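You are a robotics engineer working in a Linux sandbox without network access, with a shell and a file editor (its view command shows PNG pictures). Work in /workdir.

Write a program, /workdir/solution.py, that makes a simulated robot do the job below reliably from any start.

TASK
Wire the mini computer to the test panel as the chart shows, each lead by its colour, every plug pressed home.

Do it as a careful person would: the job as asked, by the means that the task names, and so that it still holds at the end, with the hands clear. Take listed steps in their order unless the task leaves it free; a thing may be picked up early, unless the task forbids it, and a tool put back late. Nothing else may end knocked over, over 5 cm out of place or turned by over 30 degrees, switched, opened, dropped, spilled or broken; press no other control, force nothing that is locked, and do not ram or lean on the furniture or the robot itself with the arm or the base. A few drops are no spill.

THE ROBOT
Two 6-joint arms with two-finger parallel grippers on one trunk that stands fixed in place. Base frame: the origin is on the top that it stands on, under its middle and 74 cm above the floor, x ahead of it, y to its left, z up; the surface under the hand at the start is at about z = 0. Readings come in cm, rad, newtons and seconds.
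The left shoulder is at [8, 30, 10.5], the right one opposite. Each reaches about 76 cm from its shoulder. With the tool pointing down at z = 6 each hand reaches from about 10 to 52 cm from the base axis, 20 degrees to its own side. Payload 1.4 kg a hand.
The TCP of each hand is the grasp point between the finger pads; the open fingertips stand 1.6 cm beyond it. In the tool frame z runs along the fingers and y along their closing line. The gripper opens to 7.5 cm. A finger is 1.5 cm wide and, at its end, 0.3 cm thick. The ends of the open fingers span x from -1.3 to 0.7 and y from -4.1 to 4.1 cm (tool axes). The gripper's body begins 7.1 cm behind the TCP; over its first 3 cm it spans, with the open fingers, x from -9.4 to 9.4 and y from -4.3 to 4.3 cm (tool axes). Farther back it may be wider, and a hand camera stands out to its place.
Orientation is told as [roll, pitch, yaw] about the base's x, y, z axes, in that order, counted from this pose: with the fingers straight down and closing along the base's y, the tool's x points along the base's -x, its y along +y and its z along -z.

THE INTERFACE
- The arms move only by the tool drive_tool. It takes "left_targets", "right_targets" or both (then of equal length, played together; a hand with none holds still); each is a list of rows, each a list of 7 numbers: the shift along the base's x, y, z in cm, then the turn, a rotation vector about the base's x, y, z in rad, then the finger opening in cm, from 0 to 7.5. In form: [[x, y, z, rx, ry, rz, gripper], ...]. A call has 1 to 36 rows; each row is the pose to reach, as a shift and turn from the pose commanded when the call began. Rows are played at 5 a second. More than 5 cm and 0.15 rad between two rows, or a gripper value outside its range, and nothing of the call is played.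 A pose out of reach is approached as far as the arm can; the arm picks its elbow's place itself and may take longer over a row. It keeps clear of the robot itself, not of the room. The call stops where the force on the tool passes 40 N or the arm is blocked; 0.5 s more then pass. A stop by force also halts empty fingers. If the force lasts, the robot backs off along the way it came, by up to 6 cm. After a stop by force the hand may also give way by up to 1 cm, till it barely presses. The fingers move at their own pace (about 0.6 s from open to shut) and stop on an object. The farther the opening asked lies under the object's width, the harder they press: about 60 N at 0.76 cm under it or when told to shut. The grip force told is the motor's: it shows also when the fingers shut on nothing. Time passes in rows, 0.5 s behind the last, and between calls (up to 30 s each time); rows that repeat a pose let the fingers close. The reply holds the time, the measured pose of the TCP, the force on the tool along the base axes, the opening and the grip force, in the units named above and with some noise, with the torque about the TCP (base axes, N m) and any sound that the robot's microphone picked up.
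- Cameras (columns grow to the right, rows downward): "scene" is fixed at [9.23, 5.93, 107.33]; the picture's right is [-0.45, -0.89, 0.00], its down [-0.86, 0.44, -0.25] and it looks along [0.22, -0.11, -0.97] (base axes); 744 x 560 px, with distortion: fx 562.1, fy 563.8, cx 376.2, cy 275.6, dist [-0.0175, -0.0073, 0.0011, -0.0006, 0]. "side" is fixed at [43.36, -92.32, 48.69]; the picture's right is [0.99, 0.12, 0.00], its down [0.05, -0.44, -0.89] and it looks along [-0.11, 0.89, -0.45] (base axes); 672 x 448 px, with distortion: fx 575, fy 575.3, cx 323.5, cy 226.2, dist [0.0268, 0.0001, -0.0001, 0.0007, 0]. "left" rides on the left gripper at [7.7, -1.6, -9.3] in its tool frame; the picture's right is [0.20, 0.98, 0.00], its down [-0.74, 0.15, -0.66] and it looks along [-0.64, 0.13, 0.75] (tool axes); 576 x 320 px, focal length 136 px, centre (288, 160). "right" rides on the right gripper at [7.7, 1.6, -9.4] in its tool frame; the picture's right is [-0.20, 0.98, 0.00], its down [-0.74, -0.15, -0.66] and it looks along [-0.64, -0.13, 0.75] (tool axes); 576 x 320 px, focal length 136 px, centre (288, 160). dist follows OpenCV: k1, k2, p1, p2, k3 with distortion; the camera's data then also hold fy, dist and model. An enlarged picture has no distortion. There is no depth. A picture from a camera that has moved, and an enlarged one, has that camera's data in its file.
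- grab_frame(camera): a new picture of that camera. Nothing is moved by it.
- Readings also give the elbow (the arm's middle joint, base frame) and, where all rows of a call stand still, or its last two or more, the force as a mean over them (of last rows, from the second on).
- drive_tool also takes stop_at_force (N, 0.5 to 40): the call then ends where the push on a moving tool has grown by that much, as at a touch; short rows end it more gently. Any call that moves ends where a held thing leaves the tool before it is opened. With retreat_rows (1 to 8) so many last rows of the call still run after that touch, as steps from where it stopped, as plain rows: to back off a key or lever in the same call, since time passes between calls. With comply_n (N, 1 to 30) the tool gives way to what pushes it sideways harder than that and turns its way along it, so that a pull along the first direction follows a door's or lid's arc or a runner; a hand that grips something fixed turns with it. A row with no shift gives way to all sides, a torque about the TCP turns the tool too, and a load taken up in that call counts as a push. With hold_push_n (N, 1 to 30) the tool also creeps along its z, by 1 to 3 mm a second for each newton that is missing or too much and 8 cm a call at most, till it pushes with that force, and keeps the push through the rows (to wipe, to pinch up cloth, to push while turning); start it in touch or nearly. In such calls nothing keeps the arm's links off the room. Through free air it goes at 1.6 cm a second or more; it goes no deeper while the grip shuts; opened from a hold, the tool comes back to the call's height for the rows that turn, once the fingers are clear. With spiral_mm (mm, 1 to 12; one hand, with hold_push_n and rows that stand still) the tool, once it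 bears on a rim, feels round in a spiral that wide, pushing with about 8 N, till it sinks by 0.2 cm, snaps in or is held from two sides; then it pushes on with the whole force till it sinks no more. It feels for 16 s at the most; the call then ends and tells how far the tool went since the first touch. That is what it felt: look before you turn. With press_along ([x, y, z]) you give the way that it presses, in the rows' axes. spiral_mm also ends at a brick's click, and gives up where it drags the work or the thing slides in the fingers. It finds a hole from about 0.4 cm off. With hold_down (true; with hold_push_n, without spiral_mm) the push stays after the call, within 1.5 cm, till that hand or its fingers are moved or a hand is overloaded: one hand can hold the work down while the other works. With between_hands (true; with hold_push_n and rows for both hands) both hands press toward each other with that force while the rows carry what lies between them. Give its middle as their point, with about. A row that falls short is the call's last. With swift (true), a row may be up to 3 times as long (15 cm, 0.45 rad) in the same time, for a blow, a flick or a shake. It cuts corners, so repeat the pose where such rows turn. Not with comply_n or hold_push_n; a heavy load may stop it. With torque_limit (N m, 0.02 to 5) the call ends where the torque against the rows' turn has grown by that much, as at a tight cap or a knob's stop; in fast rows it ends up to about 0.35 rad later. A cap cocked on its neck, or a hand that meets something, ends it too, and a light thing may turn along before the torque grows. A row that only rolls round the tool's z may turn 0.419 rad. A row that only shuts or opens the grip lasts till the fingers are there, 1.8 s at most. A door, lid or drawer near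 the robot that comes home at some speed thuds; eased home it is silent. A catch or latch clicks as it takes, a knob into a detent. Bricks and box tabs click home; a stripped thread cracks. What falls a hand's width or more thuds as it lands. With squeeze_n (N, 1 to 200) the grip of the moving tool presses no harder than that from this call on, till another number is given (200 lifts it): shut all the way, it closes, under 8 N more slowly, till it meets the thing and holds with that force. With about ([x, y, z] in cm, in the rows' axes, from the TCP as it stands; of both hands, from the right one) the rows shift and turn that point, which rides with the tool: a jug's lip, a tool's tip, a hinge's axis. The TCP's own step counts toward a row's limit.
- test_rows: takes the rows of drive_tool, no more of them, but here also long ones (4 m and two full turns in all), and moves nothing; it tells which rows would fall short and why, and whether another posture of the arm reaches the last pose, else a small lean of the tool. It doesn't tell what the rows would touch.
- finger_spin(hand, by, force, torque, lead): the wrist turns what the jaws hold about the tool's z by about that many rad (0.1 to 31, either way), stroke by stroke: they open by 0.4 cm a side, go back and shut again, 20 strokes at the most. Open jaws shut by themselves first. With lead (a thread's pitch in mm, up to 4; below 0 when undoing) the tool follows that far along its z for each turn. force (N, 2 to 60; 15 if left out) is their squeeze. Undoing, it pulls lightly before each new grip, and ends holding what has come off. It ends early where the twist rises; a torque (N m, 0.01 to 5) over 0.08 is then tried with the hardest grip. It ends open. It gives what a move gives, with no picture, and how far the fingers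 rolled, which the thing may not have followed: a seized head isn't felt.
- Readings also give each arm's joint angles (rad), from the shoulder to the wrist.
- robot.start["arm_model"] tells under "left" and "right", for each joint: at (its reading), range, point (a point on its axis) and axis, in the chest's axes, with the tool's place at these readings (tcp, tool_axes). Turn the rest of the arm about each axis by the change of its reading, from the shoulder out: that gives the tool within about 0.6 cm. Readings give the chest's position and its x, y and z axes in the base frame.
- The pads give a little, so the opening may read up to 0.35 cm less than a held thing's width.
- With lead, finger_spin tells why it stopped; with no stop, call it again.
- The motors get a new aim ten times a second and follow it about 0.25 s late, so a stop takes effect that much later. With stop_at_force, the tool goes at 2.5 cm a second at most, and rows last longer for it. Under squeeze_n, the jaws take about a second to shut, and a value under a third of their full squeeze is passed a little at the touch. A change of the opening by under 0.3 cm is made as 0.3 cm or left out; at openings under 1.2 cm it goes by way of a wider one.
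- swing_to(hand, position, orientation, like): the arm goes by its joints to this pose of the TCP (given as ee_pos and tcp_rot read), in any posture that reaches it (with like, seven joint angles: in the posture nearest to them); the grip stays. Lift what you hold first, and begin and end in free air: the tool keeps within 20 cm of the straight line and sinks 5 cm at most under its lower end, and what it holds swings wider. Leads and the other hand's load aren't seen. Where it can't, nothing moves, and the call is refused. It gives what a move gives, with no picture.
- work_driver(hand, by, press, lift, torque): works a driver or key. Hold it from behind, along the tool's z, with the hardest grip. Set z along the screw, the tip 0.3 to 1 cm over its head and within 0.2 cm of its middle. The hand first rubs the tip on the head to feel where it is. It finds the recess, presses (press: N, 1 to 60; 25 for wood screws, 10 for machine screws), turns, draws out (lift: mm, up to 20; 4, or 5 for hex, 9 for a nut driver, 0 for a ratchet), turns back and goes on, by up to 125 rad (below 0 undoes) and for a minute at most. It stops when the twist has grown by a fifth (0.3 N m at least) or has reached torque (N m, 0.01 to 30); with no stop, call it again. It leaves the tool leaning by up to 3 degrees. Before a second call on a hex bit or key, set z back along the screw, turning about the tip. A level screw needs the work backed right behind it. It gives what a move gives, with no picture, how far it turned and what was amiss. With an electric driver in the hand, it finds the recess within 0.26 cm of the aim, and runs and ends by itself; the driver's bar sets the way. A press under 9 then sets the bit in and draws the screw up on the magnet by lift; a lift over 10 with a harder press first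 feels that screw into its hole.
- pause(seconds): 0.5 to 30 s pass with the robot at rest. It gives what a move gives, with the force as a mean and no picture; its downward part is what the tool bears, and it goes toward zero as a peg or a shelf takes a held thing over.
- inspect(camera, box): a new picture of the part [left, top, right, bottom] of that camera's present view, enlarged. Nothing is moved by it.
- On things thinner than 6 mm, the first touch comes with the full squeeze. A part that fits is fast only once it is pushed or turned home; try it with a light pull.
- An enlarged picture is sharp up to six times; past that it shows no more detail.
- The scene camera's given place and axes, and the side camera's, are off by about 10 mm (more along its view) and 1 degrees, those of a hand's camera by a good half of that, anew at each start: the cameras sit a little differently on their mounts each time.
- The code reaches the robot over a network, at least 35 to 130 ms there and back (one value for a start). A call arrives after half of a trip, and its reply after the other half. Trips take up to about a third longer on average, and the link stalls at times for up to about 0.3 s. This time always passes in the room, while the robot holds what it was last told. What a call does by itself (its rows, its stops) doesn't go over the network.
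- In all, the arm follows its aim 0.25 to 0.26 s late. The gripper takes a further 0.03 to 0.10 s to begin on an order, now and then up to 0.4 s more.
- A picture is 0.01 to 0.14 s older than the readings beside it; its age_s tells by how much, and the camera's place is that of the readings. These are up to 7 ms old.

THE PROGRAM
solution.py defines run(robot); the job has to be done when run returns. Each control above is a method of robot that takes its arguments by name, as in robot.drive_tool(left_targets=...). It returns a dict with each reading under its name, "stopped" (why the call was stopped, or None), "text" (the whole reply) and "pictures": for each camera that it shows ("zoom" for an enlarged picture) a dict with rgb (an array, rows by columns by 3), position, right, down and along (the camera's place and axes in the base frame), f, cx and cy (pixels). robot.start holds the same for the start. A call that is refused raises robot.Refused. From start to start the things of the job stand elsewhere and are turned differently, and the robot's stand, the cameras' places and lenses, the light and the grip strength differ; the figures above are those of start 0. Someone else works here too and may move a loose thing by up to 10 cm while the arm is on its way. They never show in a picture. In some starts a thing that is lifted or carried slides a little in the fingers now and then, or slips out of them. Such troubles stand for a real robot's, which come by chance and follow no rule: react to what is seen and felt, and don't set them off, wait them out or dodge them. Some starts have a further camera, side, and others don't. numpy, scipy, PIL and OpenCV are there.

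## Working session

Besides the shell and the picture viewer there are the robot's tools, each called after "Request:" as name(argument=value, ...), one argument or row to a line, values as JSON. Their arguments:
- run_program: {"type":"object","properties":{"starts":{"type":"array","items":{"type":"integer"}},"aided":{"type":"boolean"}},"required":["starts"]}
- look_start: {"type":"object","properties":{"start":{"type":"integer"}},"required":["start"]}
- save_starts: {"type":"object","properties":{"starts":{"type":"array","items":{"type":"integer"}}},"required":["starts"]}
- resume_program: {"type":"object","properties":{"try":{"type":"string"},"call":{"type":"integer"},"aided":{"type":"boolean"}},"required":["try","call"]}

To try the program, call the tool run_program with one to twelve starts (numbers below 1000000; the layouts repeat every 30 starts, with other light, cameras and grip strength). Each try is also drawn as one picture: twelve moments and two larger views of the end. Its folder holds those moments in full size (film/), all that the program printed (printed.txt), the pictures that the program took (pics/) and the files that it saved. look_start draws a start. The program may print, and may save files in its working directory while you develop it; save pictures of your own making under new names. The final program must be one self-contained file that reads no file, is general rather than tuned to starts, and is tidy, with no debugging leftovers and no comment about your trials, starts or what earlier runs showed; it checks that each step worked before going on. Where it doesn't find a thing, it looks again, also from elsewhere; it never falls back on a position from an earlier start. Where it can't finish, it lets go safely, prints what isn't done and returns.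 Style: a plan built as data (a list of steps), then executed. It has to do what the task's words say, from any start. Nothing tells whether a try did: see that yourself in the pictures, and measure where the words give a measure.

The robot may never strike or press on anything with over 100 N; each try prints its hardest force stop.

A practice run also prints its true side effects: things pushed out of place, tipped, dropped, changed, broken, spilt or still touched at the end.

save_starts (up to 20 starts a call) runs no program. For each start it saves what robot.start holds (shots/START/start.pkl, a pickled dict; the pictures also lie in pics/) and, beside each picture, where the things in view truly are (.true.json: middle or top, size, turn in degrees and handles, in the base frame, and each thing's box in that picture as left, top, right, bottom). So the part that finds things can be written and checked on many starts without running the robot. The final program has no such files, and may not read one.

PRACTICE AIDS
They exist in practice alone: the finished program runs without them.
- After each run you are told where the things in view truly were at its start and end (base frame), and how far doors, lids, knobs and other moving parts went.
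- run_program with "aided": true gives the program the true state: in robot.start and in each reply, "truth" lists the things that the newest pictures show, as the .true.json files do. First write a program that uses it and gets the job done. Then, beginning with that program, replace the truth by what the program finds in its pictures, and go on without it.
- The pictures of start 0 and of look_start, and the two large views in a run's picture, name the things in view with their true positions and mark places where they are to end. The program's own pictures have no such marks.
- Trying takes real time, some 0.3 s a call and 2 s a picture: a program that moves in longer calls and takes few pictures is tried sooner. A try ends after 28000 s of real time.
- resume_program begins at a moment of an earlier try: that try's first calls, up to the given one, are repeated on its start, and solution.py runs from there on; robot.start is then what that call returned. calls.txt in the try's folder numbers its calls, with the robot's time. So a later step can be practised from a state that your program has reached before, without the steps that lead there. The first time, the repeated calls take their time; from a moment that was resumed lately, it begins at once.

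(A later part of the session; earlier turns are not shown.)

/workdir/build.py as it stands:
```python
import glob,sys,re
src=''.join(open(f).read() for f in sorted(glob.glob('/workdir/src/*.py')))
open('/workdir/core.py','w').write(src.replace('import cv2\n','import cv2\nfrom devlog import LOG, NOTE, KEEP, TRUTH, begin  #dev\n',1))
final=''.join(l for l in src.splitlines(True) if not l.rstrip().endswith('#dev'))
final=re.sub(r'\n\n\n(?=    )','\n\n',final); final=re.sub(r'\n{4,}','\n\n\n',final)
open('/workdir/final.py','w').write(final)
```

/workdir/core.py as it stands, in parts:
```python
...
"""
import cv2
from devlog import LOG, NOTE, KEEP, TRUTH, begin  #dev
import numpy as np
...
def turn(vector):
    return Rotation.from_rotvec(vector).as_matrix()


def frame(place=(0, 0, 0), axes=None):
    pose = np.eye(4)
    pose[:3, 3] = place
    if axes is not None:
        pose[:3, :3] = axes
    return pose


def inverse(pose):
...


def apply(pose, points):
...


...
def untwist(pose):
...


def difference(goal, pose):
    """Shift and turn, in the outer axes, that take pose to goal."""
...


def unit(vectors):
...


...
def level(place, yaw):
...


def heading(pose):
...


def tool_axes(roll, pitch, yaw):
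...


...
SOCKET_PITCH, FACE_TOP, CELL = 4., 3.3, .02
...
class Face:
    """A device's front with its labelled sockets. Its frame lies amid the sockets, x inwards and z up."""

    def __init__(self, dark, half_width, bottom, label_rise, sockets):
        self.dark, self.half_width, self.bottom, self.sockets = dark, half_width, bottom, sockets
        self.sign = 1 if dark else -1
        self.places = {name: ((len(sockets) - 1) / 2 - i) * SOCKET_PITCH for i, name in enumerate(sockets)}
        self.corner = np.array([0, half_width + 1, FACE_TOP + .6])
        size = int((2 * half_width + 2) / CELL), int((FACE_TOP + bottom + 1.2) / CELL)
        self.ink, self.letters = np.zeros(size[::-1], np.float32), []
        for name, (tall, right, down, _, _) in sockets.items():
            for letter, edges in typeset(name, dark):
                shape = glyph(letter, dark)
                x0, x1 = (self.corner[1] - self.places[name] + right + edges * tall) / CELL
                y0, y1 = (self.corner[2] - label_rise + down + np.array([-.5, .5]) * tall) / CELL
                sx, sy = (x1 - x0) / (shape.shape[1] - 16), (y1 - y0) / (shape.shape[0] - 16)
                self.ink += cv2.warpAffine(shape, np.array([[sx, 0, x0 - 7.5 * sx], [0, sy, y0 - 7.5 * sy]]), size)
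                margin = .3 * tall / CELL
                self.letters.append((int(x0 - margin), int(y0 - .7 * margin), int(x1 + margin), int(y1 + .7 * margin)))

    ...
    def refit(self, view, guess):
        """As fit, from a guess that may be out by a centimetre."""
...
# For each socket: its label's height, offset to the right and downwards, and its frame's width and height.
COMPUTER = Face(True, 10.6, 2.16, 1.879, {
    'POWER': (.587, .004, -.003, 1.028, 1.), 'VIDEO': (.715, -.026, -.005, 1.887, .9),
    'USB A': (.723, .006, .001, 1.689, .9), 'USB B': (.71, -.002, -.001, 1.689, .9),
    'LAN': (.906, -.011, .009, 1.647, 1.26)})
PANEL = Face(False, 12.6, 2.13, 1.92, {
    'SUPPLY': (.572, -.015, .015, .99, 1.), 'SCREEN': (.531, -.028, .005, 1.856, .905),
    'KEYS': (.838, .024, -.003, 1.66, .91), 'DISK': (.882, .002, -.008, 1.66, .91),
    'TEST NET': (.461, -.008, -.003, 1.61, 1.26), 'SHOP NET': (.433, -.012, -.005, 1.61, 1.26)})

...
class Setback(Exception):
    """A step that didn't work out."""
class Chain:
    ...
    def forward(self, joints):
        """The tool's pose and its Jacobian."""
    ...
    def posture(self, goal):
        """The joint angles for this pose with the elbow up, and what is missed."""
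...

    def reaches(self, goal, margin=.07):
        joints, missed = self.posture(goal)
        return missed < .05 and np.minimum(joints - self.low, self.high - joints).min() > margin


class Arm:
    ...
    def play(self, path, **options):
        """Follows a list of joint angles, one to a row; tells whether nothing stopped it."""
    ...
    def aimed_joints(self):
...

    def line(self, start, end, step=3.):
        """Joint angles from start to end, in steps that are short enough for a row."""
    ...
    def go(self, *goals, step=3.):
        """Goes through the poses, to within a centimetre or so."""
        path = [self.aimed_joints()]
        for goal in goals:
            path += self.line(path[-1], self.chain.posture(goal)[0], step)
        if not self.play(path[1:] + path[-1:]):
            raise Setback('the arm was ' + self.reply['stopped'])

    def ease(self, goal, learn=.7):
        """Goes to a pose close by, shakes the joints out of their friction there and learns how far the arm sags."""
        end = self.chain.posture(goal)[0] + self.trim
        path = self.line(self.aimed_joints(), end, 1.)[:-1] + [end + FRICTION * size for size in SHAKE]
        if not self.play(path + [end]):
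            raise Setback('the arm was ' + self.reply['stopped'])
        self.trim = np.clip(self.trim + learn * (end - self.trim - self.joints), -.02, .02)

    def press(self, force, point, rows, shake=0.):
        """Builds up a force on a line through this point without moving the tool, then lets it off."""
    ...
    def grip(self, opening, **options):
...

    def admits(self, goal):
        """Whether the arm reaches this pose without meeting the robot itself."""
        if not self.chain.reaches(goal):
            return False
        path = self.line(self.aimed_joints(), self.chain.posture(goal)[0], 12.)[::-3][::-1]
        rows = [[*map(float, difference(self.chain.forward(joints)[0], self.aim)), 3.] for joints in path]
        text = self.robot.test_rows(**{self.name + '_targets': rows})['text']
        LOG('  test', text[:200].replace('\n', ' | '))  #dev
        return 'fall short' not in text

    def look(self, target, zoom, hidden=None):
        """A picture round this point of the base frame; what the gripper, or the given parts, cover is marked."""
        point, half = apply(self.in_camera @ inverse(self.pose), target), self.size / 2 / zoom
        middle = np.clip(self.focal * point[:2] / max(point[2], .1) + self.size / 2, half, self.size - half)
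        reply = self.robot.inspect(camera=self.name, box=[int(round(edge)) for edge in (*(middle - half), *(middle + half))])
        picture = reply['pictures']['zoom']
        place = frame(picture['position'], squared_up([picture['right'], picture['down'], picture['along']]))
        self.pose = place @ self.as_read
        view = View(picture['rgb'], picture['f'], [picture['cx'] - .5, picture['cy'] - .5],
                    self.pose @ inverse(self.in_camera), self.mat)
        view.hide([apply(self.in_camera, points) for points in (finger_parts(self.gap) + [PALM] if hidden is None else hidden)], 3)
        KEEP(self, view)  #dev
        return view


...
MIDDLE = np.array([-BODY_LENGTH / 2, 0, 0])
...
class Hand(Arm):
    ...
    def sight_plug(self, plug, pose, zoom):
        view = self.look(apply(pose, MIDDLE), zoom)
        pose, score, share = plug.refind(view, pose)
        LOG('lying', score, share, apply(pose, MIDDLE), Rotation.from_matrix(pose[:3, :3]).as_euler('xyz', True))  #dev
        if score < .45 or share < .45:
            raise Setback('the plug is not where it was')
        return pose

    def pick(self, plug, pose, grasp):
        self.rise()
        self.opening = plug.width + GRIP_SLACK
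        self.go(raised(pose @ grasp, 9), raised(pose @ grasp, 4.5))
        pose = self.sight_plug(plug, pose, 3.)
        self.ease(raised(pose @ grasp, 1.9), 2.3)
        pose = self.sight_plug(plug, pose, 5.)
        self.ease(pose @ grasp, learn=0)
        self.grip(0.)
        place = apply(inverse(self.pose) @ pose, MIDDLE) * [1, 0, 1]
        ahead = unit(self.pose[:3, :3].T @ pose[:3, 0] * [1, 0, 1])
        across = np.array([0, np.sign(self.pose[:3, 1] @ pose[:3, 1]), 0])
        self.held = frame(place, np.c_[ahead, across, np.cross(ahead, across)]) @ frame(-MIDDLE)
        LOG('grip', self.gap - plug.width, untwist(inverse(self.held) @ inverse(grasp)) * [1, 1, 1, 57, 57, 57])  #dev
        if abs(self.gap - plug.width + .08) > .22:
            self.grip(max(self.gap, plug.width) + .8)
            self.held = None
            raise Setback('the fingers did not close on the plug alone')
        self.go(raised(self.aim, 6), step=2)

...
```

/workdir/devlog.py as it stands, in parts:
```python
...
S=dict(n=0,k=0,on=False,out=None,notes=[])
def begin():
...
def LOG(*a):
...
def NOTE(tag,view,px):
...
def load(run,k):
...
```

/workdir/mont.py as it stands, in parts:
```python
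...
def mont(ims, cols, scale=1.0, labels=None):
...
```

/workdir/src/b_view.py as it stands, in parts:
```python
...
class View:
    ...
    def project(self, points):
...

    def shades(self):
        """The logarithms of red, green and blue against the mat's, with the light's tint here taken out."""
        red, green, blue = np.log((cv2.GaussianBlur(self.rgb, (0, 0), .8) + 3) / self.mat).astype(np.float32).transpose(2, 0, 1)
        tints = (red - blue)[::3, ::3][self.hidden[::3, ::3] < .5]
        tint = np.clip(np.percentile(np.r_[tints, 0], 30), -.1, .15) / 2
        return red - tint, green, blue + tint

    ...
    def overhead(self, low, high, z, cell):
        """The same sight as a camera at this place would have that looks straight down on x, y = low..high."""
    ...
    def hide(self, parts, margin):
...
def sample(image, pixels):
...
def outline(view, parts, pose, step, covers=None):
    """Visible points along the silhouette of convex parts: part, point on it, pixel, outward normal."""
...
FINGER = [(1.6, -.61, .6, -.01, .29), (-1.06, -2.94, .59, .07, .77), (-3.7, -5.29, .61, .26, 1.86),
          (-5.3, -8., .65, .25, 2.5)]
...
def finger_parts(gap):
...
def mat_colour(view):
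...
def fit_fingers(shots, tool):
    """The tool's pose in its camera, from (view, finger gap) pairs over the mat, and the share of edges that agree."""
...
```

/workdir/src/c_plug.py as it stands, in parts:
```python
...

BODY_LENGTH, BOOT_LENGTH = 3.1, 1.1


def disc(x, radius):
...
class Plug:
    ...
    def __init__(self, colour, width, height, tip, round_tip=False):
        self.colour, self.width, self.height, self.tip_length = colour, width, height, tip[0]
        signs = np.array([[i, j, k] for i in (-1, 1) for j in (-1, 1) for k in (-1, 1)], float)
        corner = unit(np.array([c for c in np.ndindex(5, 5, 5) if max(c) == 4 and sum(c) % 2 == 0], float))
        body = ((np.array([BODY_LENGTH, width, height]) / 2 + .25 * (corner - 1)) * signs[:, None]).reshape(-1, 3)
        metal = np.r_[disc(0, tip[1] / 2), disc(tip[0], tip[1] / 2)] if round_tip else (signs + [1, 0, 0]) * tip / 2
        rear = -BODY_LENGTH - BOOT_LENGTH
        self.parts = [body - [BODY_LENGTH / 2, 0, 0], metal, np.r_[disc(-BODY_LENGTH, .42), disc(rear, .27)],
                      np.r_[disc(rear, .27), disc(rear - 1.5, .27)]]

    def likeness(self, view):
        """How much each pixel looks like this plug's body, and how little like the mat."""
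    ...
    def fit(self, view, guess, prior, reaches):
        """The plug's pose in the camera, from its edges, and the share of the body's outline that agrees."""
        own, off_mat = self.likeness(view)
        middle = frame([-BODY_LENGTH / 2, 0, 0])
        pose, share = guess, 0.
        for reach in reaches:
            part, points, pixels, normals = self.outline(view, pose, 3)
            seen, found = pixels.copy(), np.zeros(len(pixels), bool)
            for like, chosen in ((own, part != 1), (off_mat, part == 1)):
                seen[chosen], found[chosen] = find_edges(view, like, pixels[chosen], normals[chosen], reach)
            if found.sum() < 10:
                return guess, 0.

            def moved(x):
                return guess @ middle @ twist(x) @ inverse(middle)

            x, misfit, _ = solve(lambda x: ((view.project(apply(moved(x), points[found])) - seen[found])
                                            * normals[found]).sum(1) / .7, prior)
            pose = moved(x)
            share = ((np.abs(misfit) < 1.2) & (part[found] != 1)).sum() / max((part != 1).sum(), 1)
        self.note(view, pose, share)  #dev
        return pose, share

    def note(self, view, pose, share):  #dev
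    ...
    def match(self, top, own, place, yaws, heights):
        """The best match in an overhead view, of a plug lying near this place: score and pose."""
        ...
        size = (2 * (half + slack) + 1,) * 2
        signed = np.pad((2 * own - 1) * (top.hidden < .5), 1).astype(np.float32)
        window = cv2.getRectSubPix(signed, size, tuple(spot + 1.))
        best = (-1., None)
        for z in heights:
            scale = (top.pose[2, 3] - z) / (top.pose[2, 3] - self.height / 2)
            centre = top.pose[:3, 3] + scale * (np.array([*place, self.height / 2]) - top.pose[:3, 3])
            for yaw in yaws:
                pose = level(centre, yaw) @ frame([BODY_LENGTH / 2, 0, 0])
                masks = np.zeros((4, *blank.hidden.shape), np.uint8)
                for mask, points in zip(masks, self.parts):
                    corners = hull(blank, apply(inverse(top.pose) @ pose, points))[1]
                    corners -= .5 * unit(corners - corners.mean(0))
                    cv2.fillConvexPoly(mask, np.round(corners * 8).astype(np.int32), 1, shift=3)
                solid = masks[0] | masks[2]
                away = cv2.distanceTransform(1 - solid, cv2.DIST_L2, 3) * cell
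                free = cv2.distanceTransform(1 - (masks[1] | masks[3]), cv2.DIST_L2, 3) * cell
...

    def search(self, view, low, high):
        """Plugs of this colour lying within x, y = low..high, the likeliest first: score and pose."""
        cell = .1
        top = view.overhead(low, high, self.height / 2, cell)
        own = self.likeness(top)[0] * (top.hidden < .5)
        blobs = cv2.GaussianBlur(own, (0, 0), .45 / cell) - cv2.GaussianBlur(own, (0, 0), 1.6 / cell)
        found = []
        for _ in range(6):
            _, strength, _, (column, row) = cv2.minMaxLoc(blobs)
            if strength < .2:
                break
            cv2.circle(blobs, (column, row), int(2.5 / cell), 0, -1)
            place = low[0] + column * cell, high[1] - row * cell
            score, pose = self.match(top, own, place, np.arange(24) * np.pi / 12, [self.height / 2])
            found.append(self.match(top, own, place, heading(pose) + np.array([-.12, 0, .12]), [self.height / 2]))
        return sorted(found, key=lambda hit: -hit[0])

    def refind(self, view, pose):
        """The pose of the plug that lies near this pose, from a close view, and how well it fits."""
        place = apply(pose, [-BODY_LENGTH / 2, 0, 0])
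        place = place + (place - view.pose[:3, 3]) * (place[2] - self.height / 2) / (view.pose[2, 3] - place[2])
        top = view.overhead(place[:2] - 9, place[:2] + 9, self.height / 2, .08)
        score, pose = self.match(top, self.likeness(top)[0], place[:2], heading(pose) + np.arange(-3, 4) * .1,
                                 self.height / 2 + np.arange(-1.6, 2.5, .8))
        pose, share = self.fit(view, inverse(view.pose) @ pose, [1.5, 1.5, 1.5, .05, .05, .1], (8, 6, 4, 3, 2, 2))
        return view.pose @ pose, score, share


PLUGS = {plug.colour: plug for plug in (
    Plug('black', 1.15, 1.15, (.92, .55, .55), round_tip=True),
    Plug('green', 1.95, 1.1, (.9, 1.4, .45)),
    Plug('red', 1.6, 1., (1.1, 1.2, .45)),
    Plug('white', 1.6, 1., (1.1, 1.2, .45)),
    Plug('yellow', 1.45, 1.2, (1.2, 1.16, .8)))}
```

```bash
cd /workdir && cp -r src src_v1 && python3 - <<'E'
p='src/b_view.py'; s=open(p).read()
s=s.replace('''    def shades(self):''','''    def read(self, image, points):
        """The values that an image like this view has at these points of the base frame."""
        pixels = self.project(apply(inverse(self.pose), points))
        return sample(image, pixels.reshape(-1, pixels.shape[-2], 2)).reshape(pixels.shape[:-1])

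    def shades(self):''')
open(p,'w').write(s)

p='src/c_plug.py'; s=open(p).read()
s=s.replace("BODY_LENGTH, BOOT_LENGTH = 3.1, 1.1\n","BODY_LENGTH, BOOT_LENGTH, CORD = 3.1, 1.1, .54\nMIDDLE = np.array([-BODY_LENGTH / 2, 0, 0])\n")
s=s.replace("np.r_[disc(-BODY_LENGTH, .42), disc(rear, .27)],\n                      np.r_[disc(rear, .27), disc(rear - 1.5, .27)]]","np.r_[disc(-BODY_LENGTH, .42), disc(rear, CORD / 2)],\n                      np.r_[disc(rear, CORD / 2), disc(rear - 1.5, CORD / 2)]]")
s=s.replace("middle = frame([-BODY_LENGTH / 2, 0, 0])","middle = frame(MIDDLE)").replace("frame([BODY_LENGTH / 2, 0, 0])","frame(-MIDDLE)").replace("apply(pose, [-BODY_LENGTH / 2, 0, 0])","apply(pose, MIDDLE)")
s=s.replace("        self.note(view, pose, share)  #dev\n","")
a=s.index('    def search'); b=s.index('PLUGS = ')
s=s[:a]+'''    def search(self, view, top):
        """Plugs of this colour in a view and its overhead picture: how sure each is, and its pose."""
        cell = (top.pose[2, 3] - self.height / 2) / top.focal
        own = self.likeness(top)[0] * (top.hidden < .5)
        blobs = cv2.GaussianBlur(own, (0, 0), .45 / cell) - cv2.GaussianBlur(own, (0, 0), 1.6 / cell)
        for _ in range(8):
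            _, strength, _, pixel = cv2.minMaxLoc(blobs)
            if strength < .2:
                return
            cv2.circle(blobs, pixel, int(3 / cell), 0, -1)
            place = top.pose[:2, 3] + (pixel - top.centre) * [cell, -cell]
            score, pose = self.match(top, own, place, np.arange(24) * np.pi / 12, [self.height / 2])
            if score > .45:
                score, pose = self.match(top, own, place, heading(pose) + np.array([-.12, 0, .12]), [self.height / 2])
                share = self.fit(view, inverse(view.pose) @ pose, [1, 1, 1, .03, .03, .1], (4, 3, 2))[1]
                yield score * min(1, share / .85), pose

    def refind(self, view, pose):
        """The pose of the plug that lies near this pose, from a close view, and how sure that is."""
        place = apply(pose, MIDDLE)
        place = place + (place - view.pose[:3, 3]) * (place[2] - self.height / 2) / (view.pose[2, 3] - place[2])
        top = view.overhead(place[:2] - 9, place[:2] + 9, self.height / 2, .08)
        score, pose = self.match(top, self.likeness(top)[0], place[:2], heading(pose) + np.arange(-3, 4) * .1,
                                 self.height / 2 + np.arange(-1.2, 1.3, .6))
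        pose, share = self.fit(view, inverse(view.pose) @ pose, [1, 1, 1, .05, .05, .1], (8, 6, 4, 3, 2, 2))
        self.note(view, pose, share)  #dev
        return view.pose @ pose, score * min(1, share / .85)

    def trace(self, top, pose):
        """Spots on the mat under this plug's cord, a centimetre apart from the boot on, each heading for the plug."""
        own = cv2.GaussianBlur(np.where(top.hidden < .5, self.likeness(top)[0], np.float32(.2)), (0, 0), 1.5)
        spot = level([*apply(pose, [-BODY_LENGTH - BOOT_LENGTH, 0, 0])[:2], 0], heading(pose))
        ahead, bends, spots, lost = np.arange(.5, 2.1, .25)[:, None] * [-1, 0, 0], np.arange(-6, 7) * .08, [], 0
        while len(spots) < 24 and lost < 4:
            options = [spot @ level([0, 0, 0], bend) for bend in bends]
            scores = top.read(own, np.array([apply(option, ahead + [0, 0, CORD / 2]) for option in options])).mean(1)
            spot = options[np.argmax(scores - .3 * bends ** 2)] @ frame([-1, 0, 0])
            spots.append(spot)
            lost = lost + 1 if scores.max() < .3 else 0
        return spots[:len(spots) - lost]

    def refind_cord(self, view, spot):
        """The spot under the cord that runs past this spot, from a close view, and how sure that is."""
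        own = np.where(view.hidden < .5, self.likeness(view)[0], np.float32(.3))
        strip = np.array([[x, y, CORD / 2] for y in (-.15, 0, .15, -.5, .5) for x in np.linspace(-1.3, 1.3, 9)])
        options = [spot @ level([0, y, 0], yaw) for y in np.arange(-2.5, 2.51, .04) for yaw in np.arange(-6, 7) * .07]
        values = view.read(own, np.array([apply(option, strip) for option in options]))
        scores = values[:, :27].mean(1) - .5 * values[:, 27:].mean(1)
        best = options[scores.argmax()]
        NOTE('cord %.2f' % scores.max(), view, view.project(apply(inverse(view.pose) @ best, strip)))  #dev
        return best, scores.max()

    def room(self, top):
        """For each pixel of an overhead picture, how far it is to anything on the mat but this lead."""
        red, green, blue = top.shades()
        own = cv2.dilate(self.likeness(top)[0], np.ones((5, 5), np.uint8))
        busy = ((red - blue > .25) | (green - (red + blue) / 2 > .25)) & (own < .5) & (top.hidden < .5)
        busy = cv2.morphologyEx(busy.astype(np.uint8), cv2.MORPH_OPEN, np.ones((3, 3), np.uint8))
        return cv2.distanceTransform(1 - busy, cv2.DIST_L2, 3) * np.float32(top.pose[2, 3] / top.focal)


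'''+s[b:]
open(p,'w').write(s)

p='src/e_arm.py'; s=open(p).read()
s=s.replace('''    def reaches(self, goal, margin=.07):
        joints, missed = self.posture(goal)
''','''    def reaches(self, goal, margin=.07):
        if np.linalg.norm((apply(goal, [0, 0, -12]) - self.points[0])[:2]) < WRIST_ROOM + 15 * margin:
            return False
        joints, missed = self.posture(goal)
''')
s=s.replace("SHAKE = ","WRIST_ROOM = 15.                                          # nearer to the shoulder's axis, the wrist meets the arm\nSHAKE = ")
a=s.index('    def admits'); b=s.index('    def look')
s=s[:a]+'''    def admits(self, *goals):
        """Whether the arm goes through these poses without meeting the robot itself."""
        path = [self.aimed_joints()]
        for goal in goals:
            path += self.line(path[-1], self.chain.posture(goal)[0], 12.)[::-3][::-1]
        rows = [[*map(float, difference(self.chain.forward(joints)[0], self.aim)), 3.] for joints in path[1:]]
        text = self.robot.test_rows(**{self.name + '_targets': rows})['text']
        if 'fall short' in text: LOG('  test', text[:140].replace('\\n', ' | '))  #dev
        return 'fall short' not in text

'''+s[b:]
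s=s.replace('''        if not self.play(path + [end]):
            raise Setback('the arm was ' + self.reply['stopped'])
        self.trim = np.clip(self.trim + learn * (end - self.trim - self.joints), -.02, .02)
''','''        if self.play(path + [end]):
            self.trim = np.clip(self.trim + learn * (end - self.trim - self.joints), -.02, .02)
''')
s=s.replace("raise Setback('the arm was ' + self.reply['stopped'])","raise Setback(self.reply['stopped'])")
open(p,'w').write(s)
E
cat > src/f_hand.py <<'E'


# ---------------------------------------------------------------- one hand's skills

LEAN = .46              # the fingers lean forward by this much, so that they clear the case when the plug is home
PINCH_BACK = 1.75       # a plug is pinched this far behind the front of its body
GRIP_SLACK = 1.3        # the fingers open this much wider than what they are to take
SOCKET_HEIGHT = 4.55
# Where the hand looks for plugs: x, the shift outwards, z and pitch.
LOOKOUTS = [(33, 0, 13, 0), (20, 0, 12, .15), (27, -10, 13, .1), (28, 7, 13, .1), (36, -7, 13, 0), (36, 6, 13, 0),
            (20, -15, 12, .15), (30, -20, 13, 0)]


def raised(pose, height):
    return frame([0, 0, height]) @ pose


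def pinch(width, lean=LEAN, skew=0., roll=0.):
    """The tool's pose over a spot on the mat, where it holds something of this width that lies along x."""
    tool = frame([-.26, 0, .6 * abs(np.sin(lean))], tool_axes(0, -lean, 0)) @ frame([0, 0, -FINGER[0][0]])
    return level([0, 0, abs(np.sin(roll)) * width / 2], skew) @ frame(axes=turn([roll, 0, 0])) @ tool


def grasp_on(plug, skew=0.):
    """The tool's pose in the frame of a plug that it is to plug in."""
    return frame([-PINCH_BACK, 0, -plug.height / 2]) @ pinch(plug.width, LEAN, skew)


def above(tool, height):
    """The pose drawn back upwards, in the plane between the fingers."""
    across = tool[:3, 1]
    return frame(height * unit(np.array([0, 0, 1]) - across * across[2])) @ tool


def gripper_points(opening):
    """Points on the outside of the fingers, their rail and the camera, in tool axes."""
    sections = np.array([[[x, side * (opening / 2 + outer), z] for x in (front, back) for side in (-1, 1)]
                         for z, front, back, _, outer in FINGER])
    fingers = np.linspace(sections[:-1], sections[1:], 4).reshape(-1, 3)
    body = [[x, y, z] for x, z, half in ((1, -7, 4.4), (-9.4, -6.5, 4.4), (9.4, -8, 3.5)) for y in (-half, 0, half)]
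    return np.r_[fingers, body]


class Hand(Arm):
    """An arm, the device on its side and what it knows of the plugs there."""

    def __init__(self, robot, name, face):
        super().__init__(robot, name)
        self.face = face
        self.device = None          # the face's pose, set level
        self.face_pose = None       # the face's pose as the readings last had it
        self.lying = {}             # by colour: a plug's pose and the overhead picture that showed it
        self.maps = []              # the overhead pictures of the last survey
        self.seated = set()         # the sockets that have their plugs
        self.held = None            # the held plug's pose in tool axes

    # -- moving about

    def clears(self, tool, opening, seated=None):
        """Whether the gripper at this pose stays off the device and the plugs in it."""
        x, y, z = apply(inverse(self.device) @ tool, gripper_points(opening)).T
        hits = (x > -.3) & (np.abs(y) < self.face.half_width + .7) & (z < FACE_TOP + .6)
        for socket in self.seated if seated is None else seated:
            hits |= (x > -7) & (np.abs(y - self.face.places[socket]) < 1.4) & (z < 1.2)
        return not hits.any()

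    def suits(self, tool, opening, margin=.07):
        return self.clears(tool, opening) and self.chain.reaches(tool, margin) and self.chain.reaches(above(tool, 5), 0)

    def rise(self):
        if self.aim[2, 3] < 9:
            self.go(above(self.aim, 10.5 - self.aim[2, 3]))

    def park(self):
        self.rise()
        self.go(frame([26, self.side * 32, 13], tool_axes(0, 0, 0)))

    # -- looking

    def calibrate(self):
        """Measures the mat's colour and where the fingers are in the hand's camera."""
        for yaw in (1.3, 1., 1.5):
            self.go(frame([30, self.side * 30, 13], tool_axes(0, 0, 0)),
                    frame([24, self.side * 22, 11], tool_axes(0, .29, -self.side * yaw)))
            shots = []
            for opening, zoom in ((7.5, 2.7), (2., 6.)):
                self.grip(opening)
                view = self.look(apply(self.pose, [0, 0, -.3]), zoom, [])
                self.mat = view.mat = self.mat if shots else mat_colour(view)
                shots.append((view, self.gap))
            in_camera, share = fit_fingers(shots, self.as_read)
            LOG('fingers', share, self.mat)  #dev
            if share > .55:
                self.in_camera = in_camera
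                return
        raise Setback('the fingers are not to be made out')

    def find_device(self):
        """Finds the row of sockets by its labels."""
        self.opening = 7.5
        for x, shift in ((33, 0), (30, -8), (30, 6), (26, 0)):
            y = self.face.side_of_bench + self.side * shift
            self.go(frame([x, y, 18], tool_axes(0, -.45, 0)))
            guess = frame([x + 8, y, SOCKET_HEIGHT])
            view = self.look(guess[:3, 3], 2.)
            pose, count = self.face.fit(view, self.face.search(view, inverse(view.pose) @ guess)[1])
            if count > .7 * len(self.face.letters):
                self.face_pose = view.pose @ pose
                upright = turn([0, 0, heading(self.face_pose)]) @ self.face_pose[:3, :3].T
                place = self.pose[:3, 3] + upright @ (self.face_pose - self.pose)[:3, 3]
                self.device = level([*place[:2], SOCKET_HEIGHT], heading(self.face_pose))
                LOG('face', count, untwist(self.face_pose), untwist(self.device))  #dev
                return
        raise Setback('the sockets are not to be seen')

    def survey(self, colours, least=1):
        """Looks from one lookout after another, at least so many, till these plugs are found."""
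        self.rise()
        self.opening, self.maps, sure = 7.5, [], dict.fromkeys(colours, .42)
        middle = (self.device[1, 3] + self.side * 36) / 2
        for colour in colours:
            self.lying.pop(colour, None)
        for x, shift, z, pitch in LOOKOUTS:
            self.go(frame([x, middle + self.side * shift, z], tool_axes(0, pitch, 0)))
            view = self.look(apply(self.pose, [4, 0, 1.6]), 1.6)
            self.maps.append(view.overhead([6, middle - 28], [50, middle + 28], .5, .1))
            marks = []  #dev
            for colour in colours:
                for score, pose in PLUGS[colour].search(view, self.maps[-1]):
                    ahead, across, _ = apply(inverse(self.device) @ pose, MIDDLE)
                    if score > sure[colour] and (ahead < .8 or abs(across) > self.face.half_width):
                        sure[colour], self.lying[colour] = score, (pose, self.maps[-1])
                        marks += list(PLUGS[colour].outline(view, inverse(view.pose) @ pose, 2)[2])  #dev
            NOTE('survey', view, marks)  #dev
            if len(self.maps) >= least and min(sure.values()) > .6:
                break
        LOG('survey', len(self.maps), [(c, round(float(sure[c]), 2), apply(self.lying[c][0], MIDDLE)[:2].round(1).tolist(), int(np.degrees(heading(self.lying[c][0])))) for c in colours if c in self.lying])  #dev

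    def locate(self, plug, least=0):
        if least or plug.colour not in self.lying:
            self.survey([plug.colour], least)
        if plug.colour not in self.lying:
            raise Setback('the plug is not to be seen')
        return self.lying[plug.colour]

    def sight_plug(self, plug, pose, zoom):
        pose, sure = plug.refind(self.look(apply(pose, MIDDLE), zoom), pose)
        LOG('lying', sure, apply(pose, MIDDLE), Rotation.from_matrix(pose[:3, :3]).as_euler('xyz', True))  #dev
        if sure < .42:
            raise Setback('the plug is not where it was')
        return pose

    def sight_cord(self, plug, spot, zoom):
        spot, sure = plug.refind_cord(self.look(spot[:3, 3], zoom), spot)
        LOG('cord', sure, spot[:3, 3], np.degrees(heading(spot)))  #dev
        if sure < .45:
            raise Setback('the cord is not where it was')
        return spot

    # -- taking a plug

    def choose_grasp(self, plug, pose):
        """A grasp by which the plug can be plugged in, or None."""
        for skew in (0, .15, -.15, .3, -.3, .45, -.45):
            tool = pose @ grasp_on(plug, skew)
            if self.suits(tool, plug.width + GRIP_SLACK + abs(skew), .1):
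                return skew
        return None

    def pick(self, plug, pose, skew):
        """Takes a plug off the mat; tells whether it was in reach after all."""
        self.rise()
        self.opening = plug.width + GRIP_SLACK + abs(skew)
        tool = pose @ grasp_on(plug, skew)
        if not self.admits(above(tool, 9), tool):
            return False
        self.go(above(tool, 9), above(tool, 4.5))
        pose = self.sight_plug(plug, pose, 3.)
        skew = self.choose_grasp(plug, pose)
        if skew is None or not self.admits(pose @ grasp_on(plug, skew)):
            return False
        self.opening = plug.width + GRIP_SLACK + abs(skew)
        self.ease(above(pose @ grasp_on(plug, skew), 1.9))
        pose = self.sight_plug(plug, pose, 5.)
        self.ease(pose @ grasp_on(plug, skew), learn=0)
        self.close_on(plug, pose)
        LOG('skew', skew)  #dev
        self.go(above(self.aim, 6), step=2)
        return True

    def close_on(self, plug, pose):
        self.grip(0.)
        ahead = unit(self.pose[:3, :3].T @ pose[:3, 0] * [1, 0, 1])
        place = apply(inverse(self.pose) @ pose, [-PINCH_BACK, 0, 0]) * [1, 0, 1]
        self.held = frame(place, np.c_[ahead, [0, 1, 0], np.cross(ahead, [0, 1, 0])]) @ frame([PINCH_BACK, 0, 0])
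        LOG('grip', self.gap - plug.width, untwist(inverse(self.held) @ inverse(grasp_on(plug))) * [1, 1, 1, 57, 57, 57])  #dev
        if abs(self.gap - plug.width + .08) > .22:
            self.let_go(max(self.gap, plug.width))
            raise Setback('the fingers did not close on the plug alone')

    def let_go(self, width):
        self.held = None
        self.grip(width + GRIP_SLACK)

    def put_down(self, plug):
        """Lays the held plug on the mat, a little way back from the device."""
        tool = level([27, self.pose[1, 3] + self.side * 2, plug.height / 2], self.side * .6) @ grasp_on(plug)
        self.go(frame([min(0, 33 - self.aim[0, 3]), 0, 0]) @ self.aim, above(tool, 5), above(tool, 1.5))
        self.ease(above(tool, .3), learn=0)
        self.let_go(plug.width)

    # -- moving a plug by its cord

    def choose_pinch(self, plug, spots, top, passed):
        """The spot of the cord and the grasp there that are nearest to the plug and plainest."""
        room = top.read(plug.room(top), np.array([spot[:3, 3] for spot in spots]))
        options = [(.25 * i + 2 * abs(lean) + 4 * abs(skew) + 8 * abs(roll) + 5 * max(0, 1.5 - room[i]), i, lean, skew + flip, roll)
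                   for i in range(2, len(spots)) if all(abs(i - other) > 1 for other in passed) for flip in (0, np.pi)
                   for lean in (0, .25, -.25) for skew in (0, .3, -.3) for roll in (0, .18, -.18, .34, -.34)]
        asked = 0
        for _, i, *angles in sorted(options):
            tool = spots[i] @ pinch(CORD, *angles)
            if self.suits(tool, CORD + GRIP_SLACK, .1):
                if self.admits(above(tool, 9), raised(tool, -.5)):
                    LOG('pinch', i, room[i], np.array(angles))  #dev
                    return i, pinch(CORD, *angles)
                asked += 1
                if asked > 60:
                    break
        raise Setback('the lead is out of reach')

    def choose_bed(self, plug, pose, tool):
        """Where the tool has to go, with the cord, for the plug to lie free and in easy reach."""
        beds = [level([x, pose[1, 3] + self.side * out, pose[2, 3]], self.side * yaw)
                for x in np.arange(22, 33, 1.5) for out in np.arange(-10, 7, 2.) for yaw in (.6, .85, 1.1, 1.35)]
        points = np.array([apply(bed, np.arange(-5, 1.1, 1.)[:, None] * [1, 0, 0]) for bed in beds])
        room = np.min([top.read(plug.room(top), points) for top in self.maps], (0, 2))
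        tools = [bed @ inverse(pose) @ tool for bed in beds]
        costs = [-min(free, 3.5) + .08 * np.linalg.norm(difference(end, tool) * [1, 1, 1, 0, 0, 6]) for free, end in zip(room, tools)]
        for i in np.argsort(costs):
            if (self.suits(beds[i] @ grasp_on(plug), plug.width + 3, .25) and self.suits(tools[i], 3.)
                    and self.admits(above(tools[i], 6), tools[i])):
                LOG('bed', apply(beds[i], MIDDLE), np.degrees(heading(beds[i])), room[i])  #dev
                return tools[i]
        raise Setback('there is no free place for the plug')

    def shift(self, plug, passed):
        """Lifts a plug by its cord and lays it where it is easy to take; passed lists the spots tried before."""
        pose, top = self.locate(plug, 2)
        spots = plug.trace(top, pose)
        NOTE('trace', top, top.project(apply(inverse(top.pose), np.array([s[:3, 3] for s in spots] or [[0, 0, 0]]))))  #dev
        if len(spots) < 3:
            raise Setback('the cord is not to be seen')
        i, grasp = self.choose_pinch(plug, spots, top, passed)
        passed.append(i)
        spot = spots[i]
        end = self.choose_bed(plug, pose, spot @ grasp)
        self.opening = CORD + GRIP_SLACK
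        self.go(above(spot @ grasp, 9), above(spot @ grasp, 4.5))
        spot = self.sight_cord(plug, spot, 3.)
        self.ease(above(spot @ grasp, 1.7))
        spot = self.sight_cord(plug, spot, 5.)
        for depth in (.3, .8):
            self.ease(raised(spot @ grasp, -depth), learn=0)
            self.grip(0.)
            LOG('cord grip', self.gap, self.pose[2, 3] - (spot @ grasp)[2, 3])  #dev
            if .15 < self.gap < .8:
                break
            self.let_go(max(self.gap, CORD))
        else:
            raise Setback('the fingers did not close on the cord alone')
        height = min(5 + .4 * i, 10)
        self.go(above(self.aim, height), raised(end, height), raised(end, 1), step=2)
        LOG('laid', self.gap)  #dev
        self.let_go(CORD)
        del self.lying[plug.colour]

    # -- plugging in

    def measure_held(self, plug):
        """Measures how the plug sits between the fingers."""
        near = finger_parts(self.gap)[3:] if inverse(self.in_camera)[1, 3] < 0 else finger_parts(self.gap)[:3]
        view = self.look(apply(self.pose @ self.held, MIDDLE), 6., near)
        pose, share = plug.fit(view, self.in_camera @ self.held, [.1, .01, .1, .01, .015, .01], (12, 8, 5, 3, 2, 2))
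        plug.note(view, pose, share)  #dev
        LOG('held', share, untwist(inverse(self.held) @ inverse(self.in_camera) @ pose) * [1, 1, 1, 57, 57, 57])  #dev
        self.held = inverse(self.in_camera) @ pose

    def sight_socket(self, plug, socket):
        view = self.look(apply(self.face_pose @ self.face.socket(socket), [0, 0, .8]), 2.6)
        view.hide([apply(self.in_camera @ self.held, points) for points in plug.parts], 2)
        pose, count = self.face.refit(view, inverse(view.pose) @ self.face_pose)
        if count < 5:
            raise Setback('the labels are not to be seen')
        self.face_pose = view.pose @ pose
        LOG('sight', count)  #dev

    def tip(self, plug, socket):
        """Where the held plug's tip is in the socket's frame."""
        tip = untwist(inverse(self.face_pose @ self.face.socket(socket)) @ self.pose @ self.held @ frame([plug.tip_length, 0, 0]))
        LOG('tip', tip * [1, 1, 1, 57, 57, 57])  #dev
        return tip[:3]

    def at_socket(self, plug, socket, depth):
        return self.face_pose @ self.face.socket(socket) @ frame([depth - plug.tip_length, 0, 0]) @ inverse(self.held)

    def push(self, socket, newtons, rows, shake=0.):
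        mouth = self.face_pose @ self.face.socket(socket)
        return self.press(newtons * mouth[:3, 0], mouth[:3, 3], rows, shake)

    def insert(self, plug, socket):
        back = frame([min(0, 30 - self.aim[0, 3]), 0, 0]) @ self.aim
        self.go(back, raised(self.at_socket(plug, socket, -7), 2.5))
        self.measure_held(plug)
        self.go(self.at_socket(plug, socket, -2.5))
        self.sight_socket(plug, socket)
        for _ in range(4):
            self.ease(self.at_socket(plug, socket, -.8))
            self.sight_socket(plug, socket)
            for _ in range(3):
                if np.abs(self.tip(plug, socket)[1:]).max() < .12:
                    break
                self.ease(self.at_socket(plug, socket, -.8))
            self.ease(self.at_socket(plug, socket, .1), learn=0)
            if np.abs(self.tip(plug, socket)[1:]).max() > .2:
                continue
            self.push(socket, 6, 8, 1.)
            self.tip(plug, socket)  #dev
            for _ in range(2):
                heard = self.push(socket, 28, 12)
                self.tip(plug, socket)  #dev
                if 'snap' not in heard:
                    self.measure_held(plug)
                    self.sight_socket(plug, socket)
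                depth = self.tip(plug, socket)[0]
                if 'snap' in heard or depth > plug.tip_length - .15:
                    self.let_go(plug.width)
                    self.seated.add(socket)
                    self.go(frame([-1, 0, 3]) @ self.aim, frame([-2, 0, 6]) @ self.aim)
                    return
                if depth < .25:
                    break
        raise Setback('the plug does not go in')
E
cat > src/g_job.py <<'E'


# ---------------------------------------------------------------- the job

CHART = {'black': ('POWER', 'SUPPLY'), 'green': ('VIDEO', 'SCREEN'), 'red': ('USB A', 'DISK'),
         'white': ('USB B', 'KEYS'), 'yellow': ('LAN', 'TEST NET')}
# The way that a cord takes from its socket: backwards, and towards the middle of the bench.
CORD_RUN = np.array([[-5, 0], [-8, 0], [-11, .7], [-13.5, 2], [-15.5, 4], [-17, 7], [-17.5, 10], [-17.5, 13]])


def wiring_order(hand, sockets):
    """The colours in the order in which the plugs and cords are least in each other's way."""
    costs = {}
    for first, later in itertools.permutations(sockets, 2):
        cost = .1 * (hand.side * (hand.face.places[sockets[first]] - hand.face.places[sockets[later]]) > 0)
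        if later in hand.lying:
            pose = hand.lying[later][0]
            place = apply(inverse(hand.device @ hand.face.socket(sockets[first])) @ pose, MIDDLE)[:2]
            cost += np.clip(2 - np.linalg.norm(CORD_RUN * [1, -hand.side] - place, axis=1).min() / 2.5, 0, 1)
            cost += 3 * (not hand.clears(pose @ grasp_on(PLUGS[later]), 3., [sockets[first]]))
        if first in hand.lying:
            pose, top = hand.lying[first]
            beside = np.array([[x, y, 0] for x in (-2.8, -1.5) for y in np.arange(-1.6, 1.7, .2)])
            cost += 1.5 * (top.read(PLUGS[later].likeness(top)[0], apply(pose, beside)).max() > .7)
        costs[first, later] = cost
    return min(itertools.permutations(sockets), key=lambda order: sum(costs[pair] for pair in itertools.combinations(order, 2)))


def clear_front(hand):
    """Moves away the plugs that lie too close to the device to be taken."""
    for colour, (pose, _) in sorted(hand.lying.items(), key=lambda item: item[1][0][0, 3]):
        if not hand.clears(frame([.7, 0, 0]) @ pose @ grasp_on(PLUGS[colour]), 3.):
            LOG('CLEAR', colour)  #dev
            try:
                hand.shift(PLUGS[colour], [])
            except Setback as setback:
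                LOG('SETBACK', colour, setback)  #dev


def connect(hand, colour, socket):
    plug, passed = PLUGS[colour], []
    for _ in range(7):
        try:
            LOG('BEGIN', hand.name, colour, hand.reply['t'])  #dev
            pose = hand.locate(plug)[0]
            del hand.lying[colour]
            skew = hand.choose_grasp(plug, pose)
            if skew is not None and hand.pick(plug, pose, skew):
                hand.insert(plug, socket)
                LOG('DONE', colour, socket)  #dev
                return
            LOG('SHIFT', colour)  #dev
            hand.shift(plug, passed)
        except Setback as setback:
            LOG('SETBACK', colour, socket, setback)  #dev
            if hand.held is not None and hand.gap > .5:
                hand.put_down(plug)
            hand.held = None
    LOG('FAILED', colour, socket)  #dev


def run(robot):
    begin()  #dev
    hands = [Hand(robot, 'left', COMPUTER), Hand(robot, 'right', PANEL)]
    for hand in hands:
        hand.calibrate()
        hand.find_device()
        hand.park()
    for end, hand in enumerate(hands):
        sockets = {colour: ends[end] for colour, ends in CHART.items()}
        hand.survey(list(CHART), 2)
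        clear_front(hand)
        if len(hand.lying) < 5:
            hand.survey(list(CHART), 2)
        order = wiring_order(hand, sockets)
        LOG('ORDER', order)  #dev
        for colour in order:
            connect(hand, colour, sockets[colour])
        hand.park()
E
python3 - <<'E'
p='/workdir/src/a_geometry.py'; s=open(p).read()
s=s.replace('import cv2\n','import itertools\n\nimport cv2\n'); open(p,'w').write(s)
p='/workdir/src/d_face.py'; s=open(p).read()
s=s.replace('''    def __init__(self, dark, half_width, bottom, label_rise, sockets):
''','''    def __init__(self, dark, side_of_bench, half_width, bottom, label_rise, sockets):
        self.side_of_bench = side_of_bench
''').replace("Face(True, 10.6","Face(True, 16, 10.6").replace("Face(False, 12.6","Face(False, -29, 12.6")
open(p,'w').write(s)
E
python3 build.py; python3 -c "import core"; printf "import sys; sys.path.insert(0,'/workdir')\nfrom core import run\n" > solution.py
cat > t4.py <<'E'
import pickle,glob,devlog,numpy as np,cv2
from core import *
from mont import mont
for d in sorted(glob.glob('runs/018*')):
    o=pickle.load(open(d+'/o.pkl','rb'))
    for k,v in o.items():
        if isinstance(k,int):
            V=devlog.load(d[5:],k); V.mat=V.mat-3
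            pose,sure=PLUGS[v[0]].refind(V,v[1]); print(d[9:],k,v[0],round(sure,2),apply(inverse(v[1])@pose,MIDDLE)-MIDDLE,Rotation.from_matrix(pose[:3,:3]).as_euler('xyz',True)[:2])
cv2.imwrite('v/a.png',mont([i[40:280,150:430] for i in devlog.S['notes']],7,1))
E
python3 t4.py
```

```text
start13 5 black 0.74 [0.09 0.11 0.21] [1.85 1.66]
start13 11 black 0.76 [-0.45  0.2   0.31] [0.85 2.6 ]
start20 10 black 0.75 [-0.19 -0.37  0.42] [-0.03  1.6 ]
start23 5 black 0.77 [ 0.54 -0.43 -0.25] [-1.73  3.65]
start23 11 black 0.73 [-0.35  0.34  0.3 ] [2.22 4.16]
start23 12 white 0.89 [0.6  0.09 0.08] [ 1.2  -0.82]
start25 5 black 0.69 [ 0.04 -0.01 -0.03] [1.82 1.49]
start25 11 white 0.72 [ 1.12 -0.36 -1.3 ] [-0.35  0.18]
start27 5 black 0.64 [ 0.33 -0.1   0.09] [ 7.   -0.76]
start27 6 white 0.87 [-1.16 -0.48  0.03] [-2.42 -0.95]
start27 12 black 0.72 [-0.15 -0.48 -0.11] [-2.34  4.67]
start27 13 white 0.76 [-0.87  0.02 -0.58] [-2.4   2.94]
start29 5 black 0.82 [0.6  0.07 0.06] [-0.77 -4.25]
start29 11 white 0.65 [ 0.44 -0.21  0.19] [-1.41 -2.87]
start7 5 black 0.79 [-0.03  0.54 -0.58] [3.53 3.71]
start7 11 black 0.82 [-0.49 -0.4   0.33] [-3.52  1.73]
start7 12 white 0.75 [-0.28 -0.66  0.04] [-3.65 -0.91]
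start9 5 black 0.83 [ 0.37  0.07 -0.35] [2.61 2.16]
start9 6 white 0.79 [-0.   -0.04 -0.2 ] [0.82 1.82]
start9 12 black 0.78 [-0.36  0.15  0.46] [-0.69  1.77]
```

View /workdir/v/a.png

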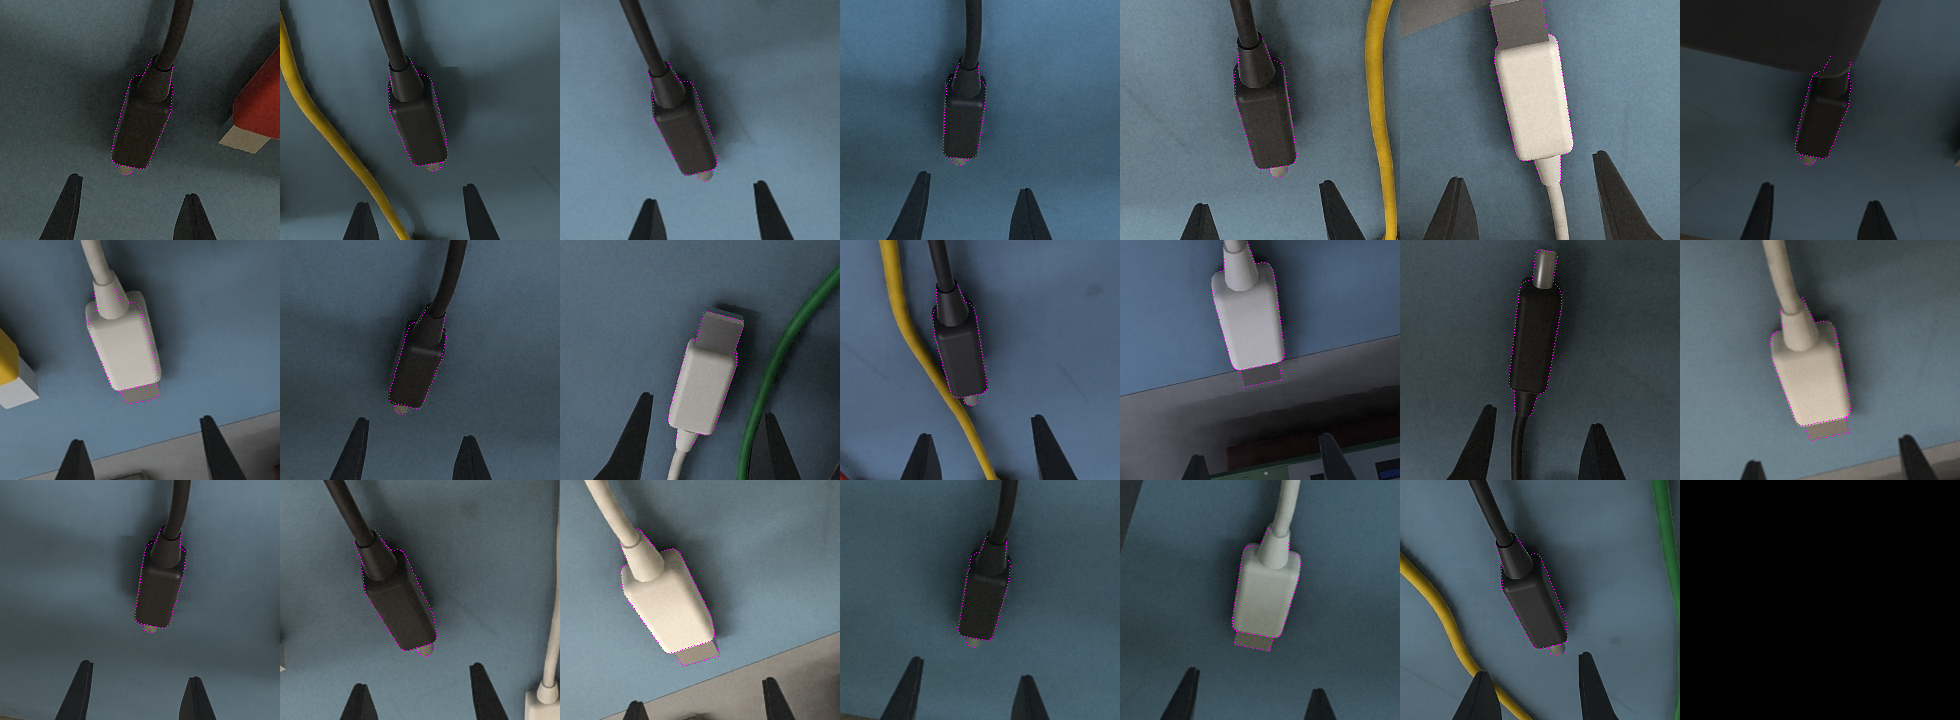

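```bash
cd /workdir && cat > t1.py <<'E'
import pickle,glob,devlog,numpy as np,cv2
from core import *
from mont import mont
ims=[];lab=[]
for d in sorted(glob.glob('runs/018*')):
    o=pickle.load(open(d+'/o.pkl','rb'))
    for k,v in o.items():
        if isinstance(k,int) and v[0]=='white':
            V=devlog.load(d[5:],k); V.mat=V.mat-3
            r,g,b=V.shades(); c=(slice(20,280),slice(190,400))
            cm=lambda a:cv2.applyColorMap(np.clip(a*255,0,255).astype(np.uint8),cv2.COLORMAP_TURBO)[c]
            ims+= [cm((r-b+.2)/1.),cm((r+1)/2),cm(PLUGS['white'].likeness(V)[0])]; lab+=[f'{d[9:]} {k}','','']
cv2.imwrite('v/a.png',mont(ims,9,1,lab)); print(len(ims),ims[0].shape)
E
python3 t1.py
```

```text
21 (260, 210, 3)
```

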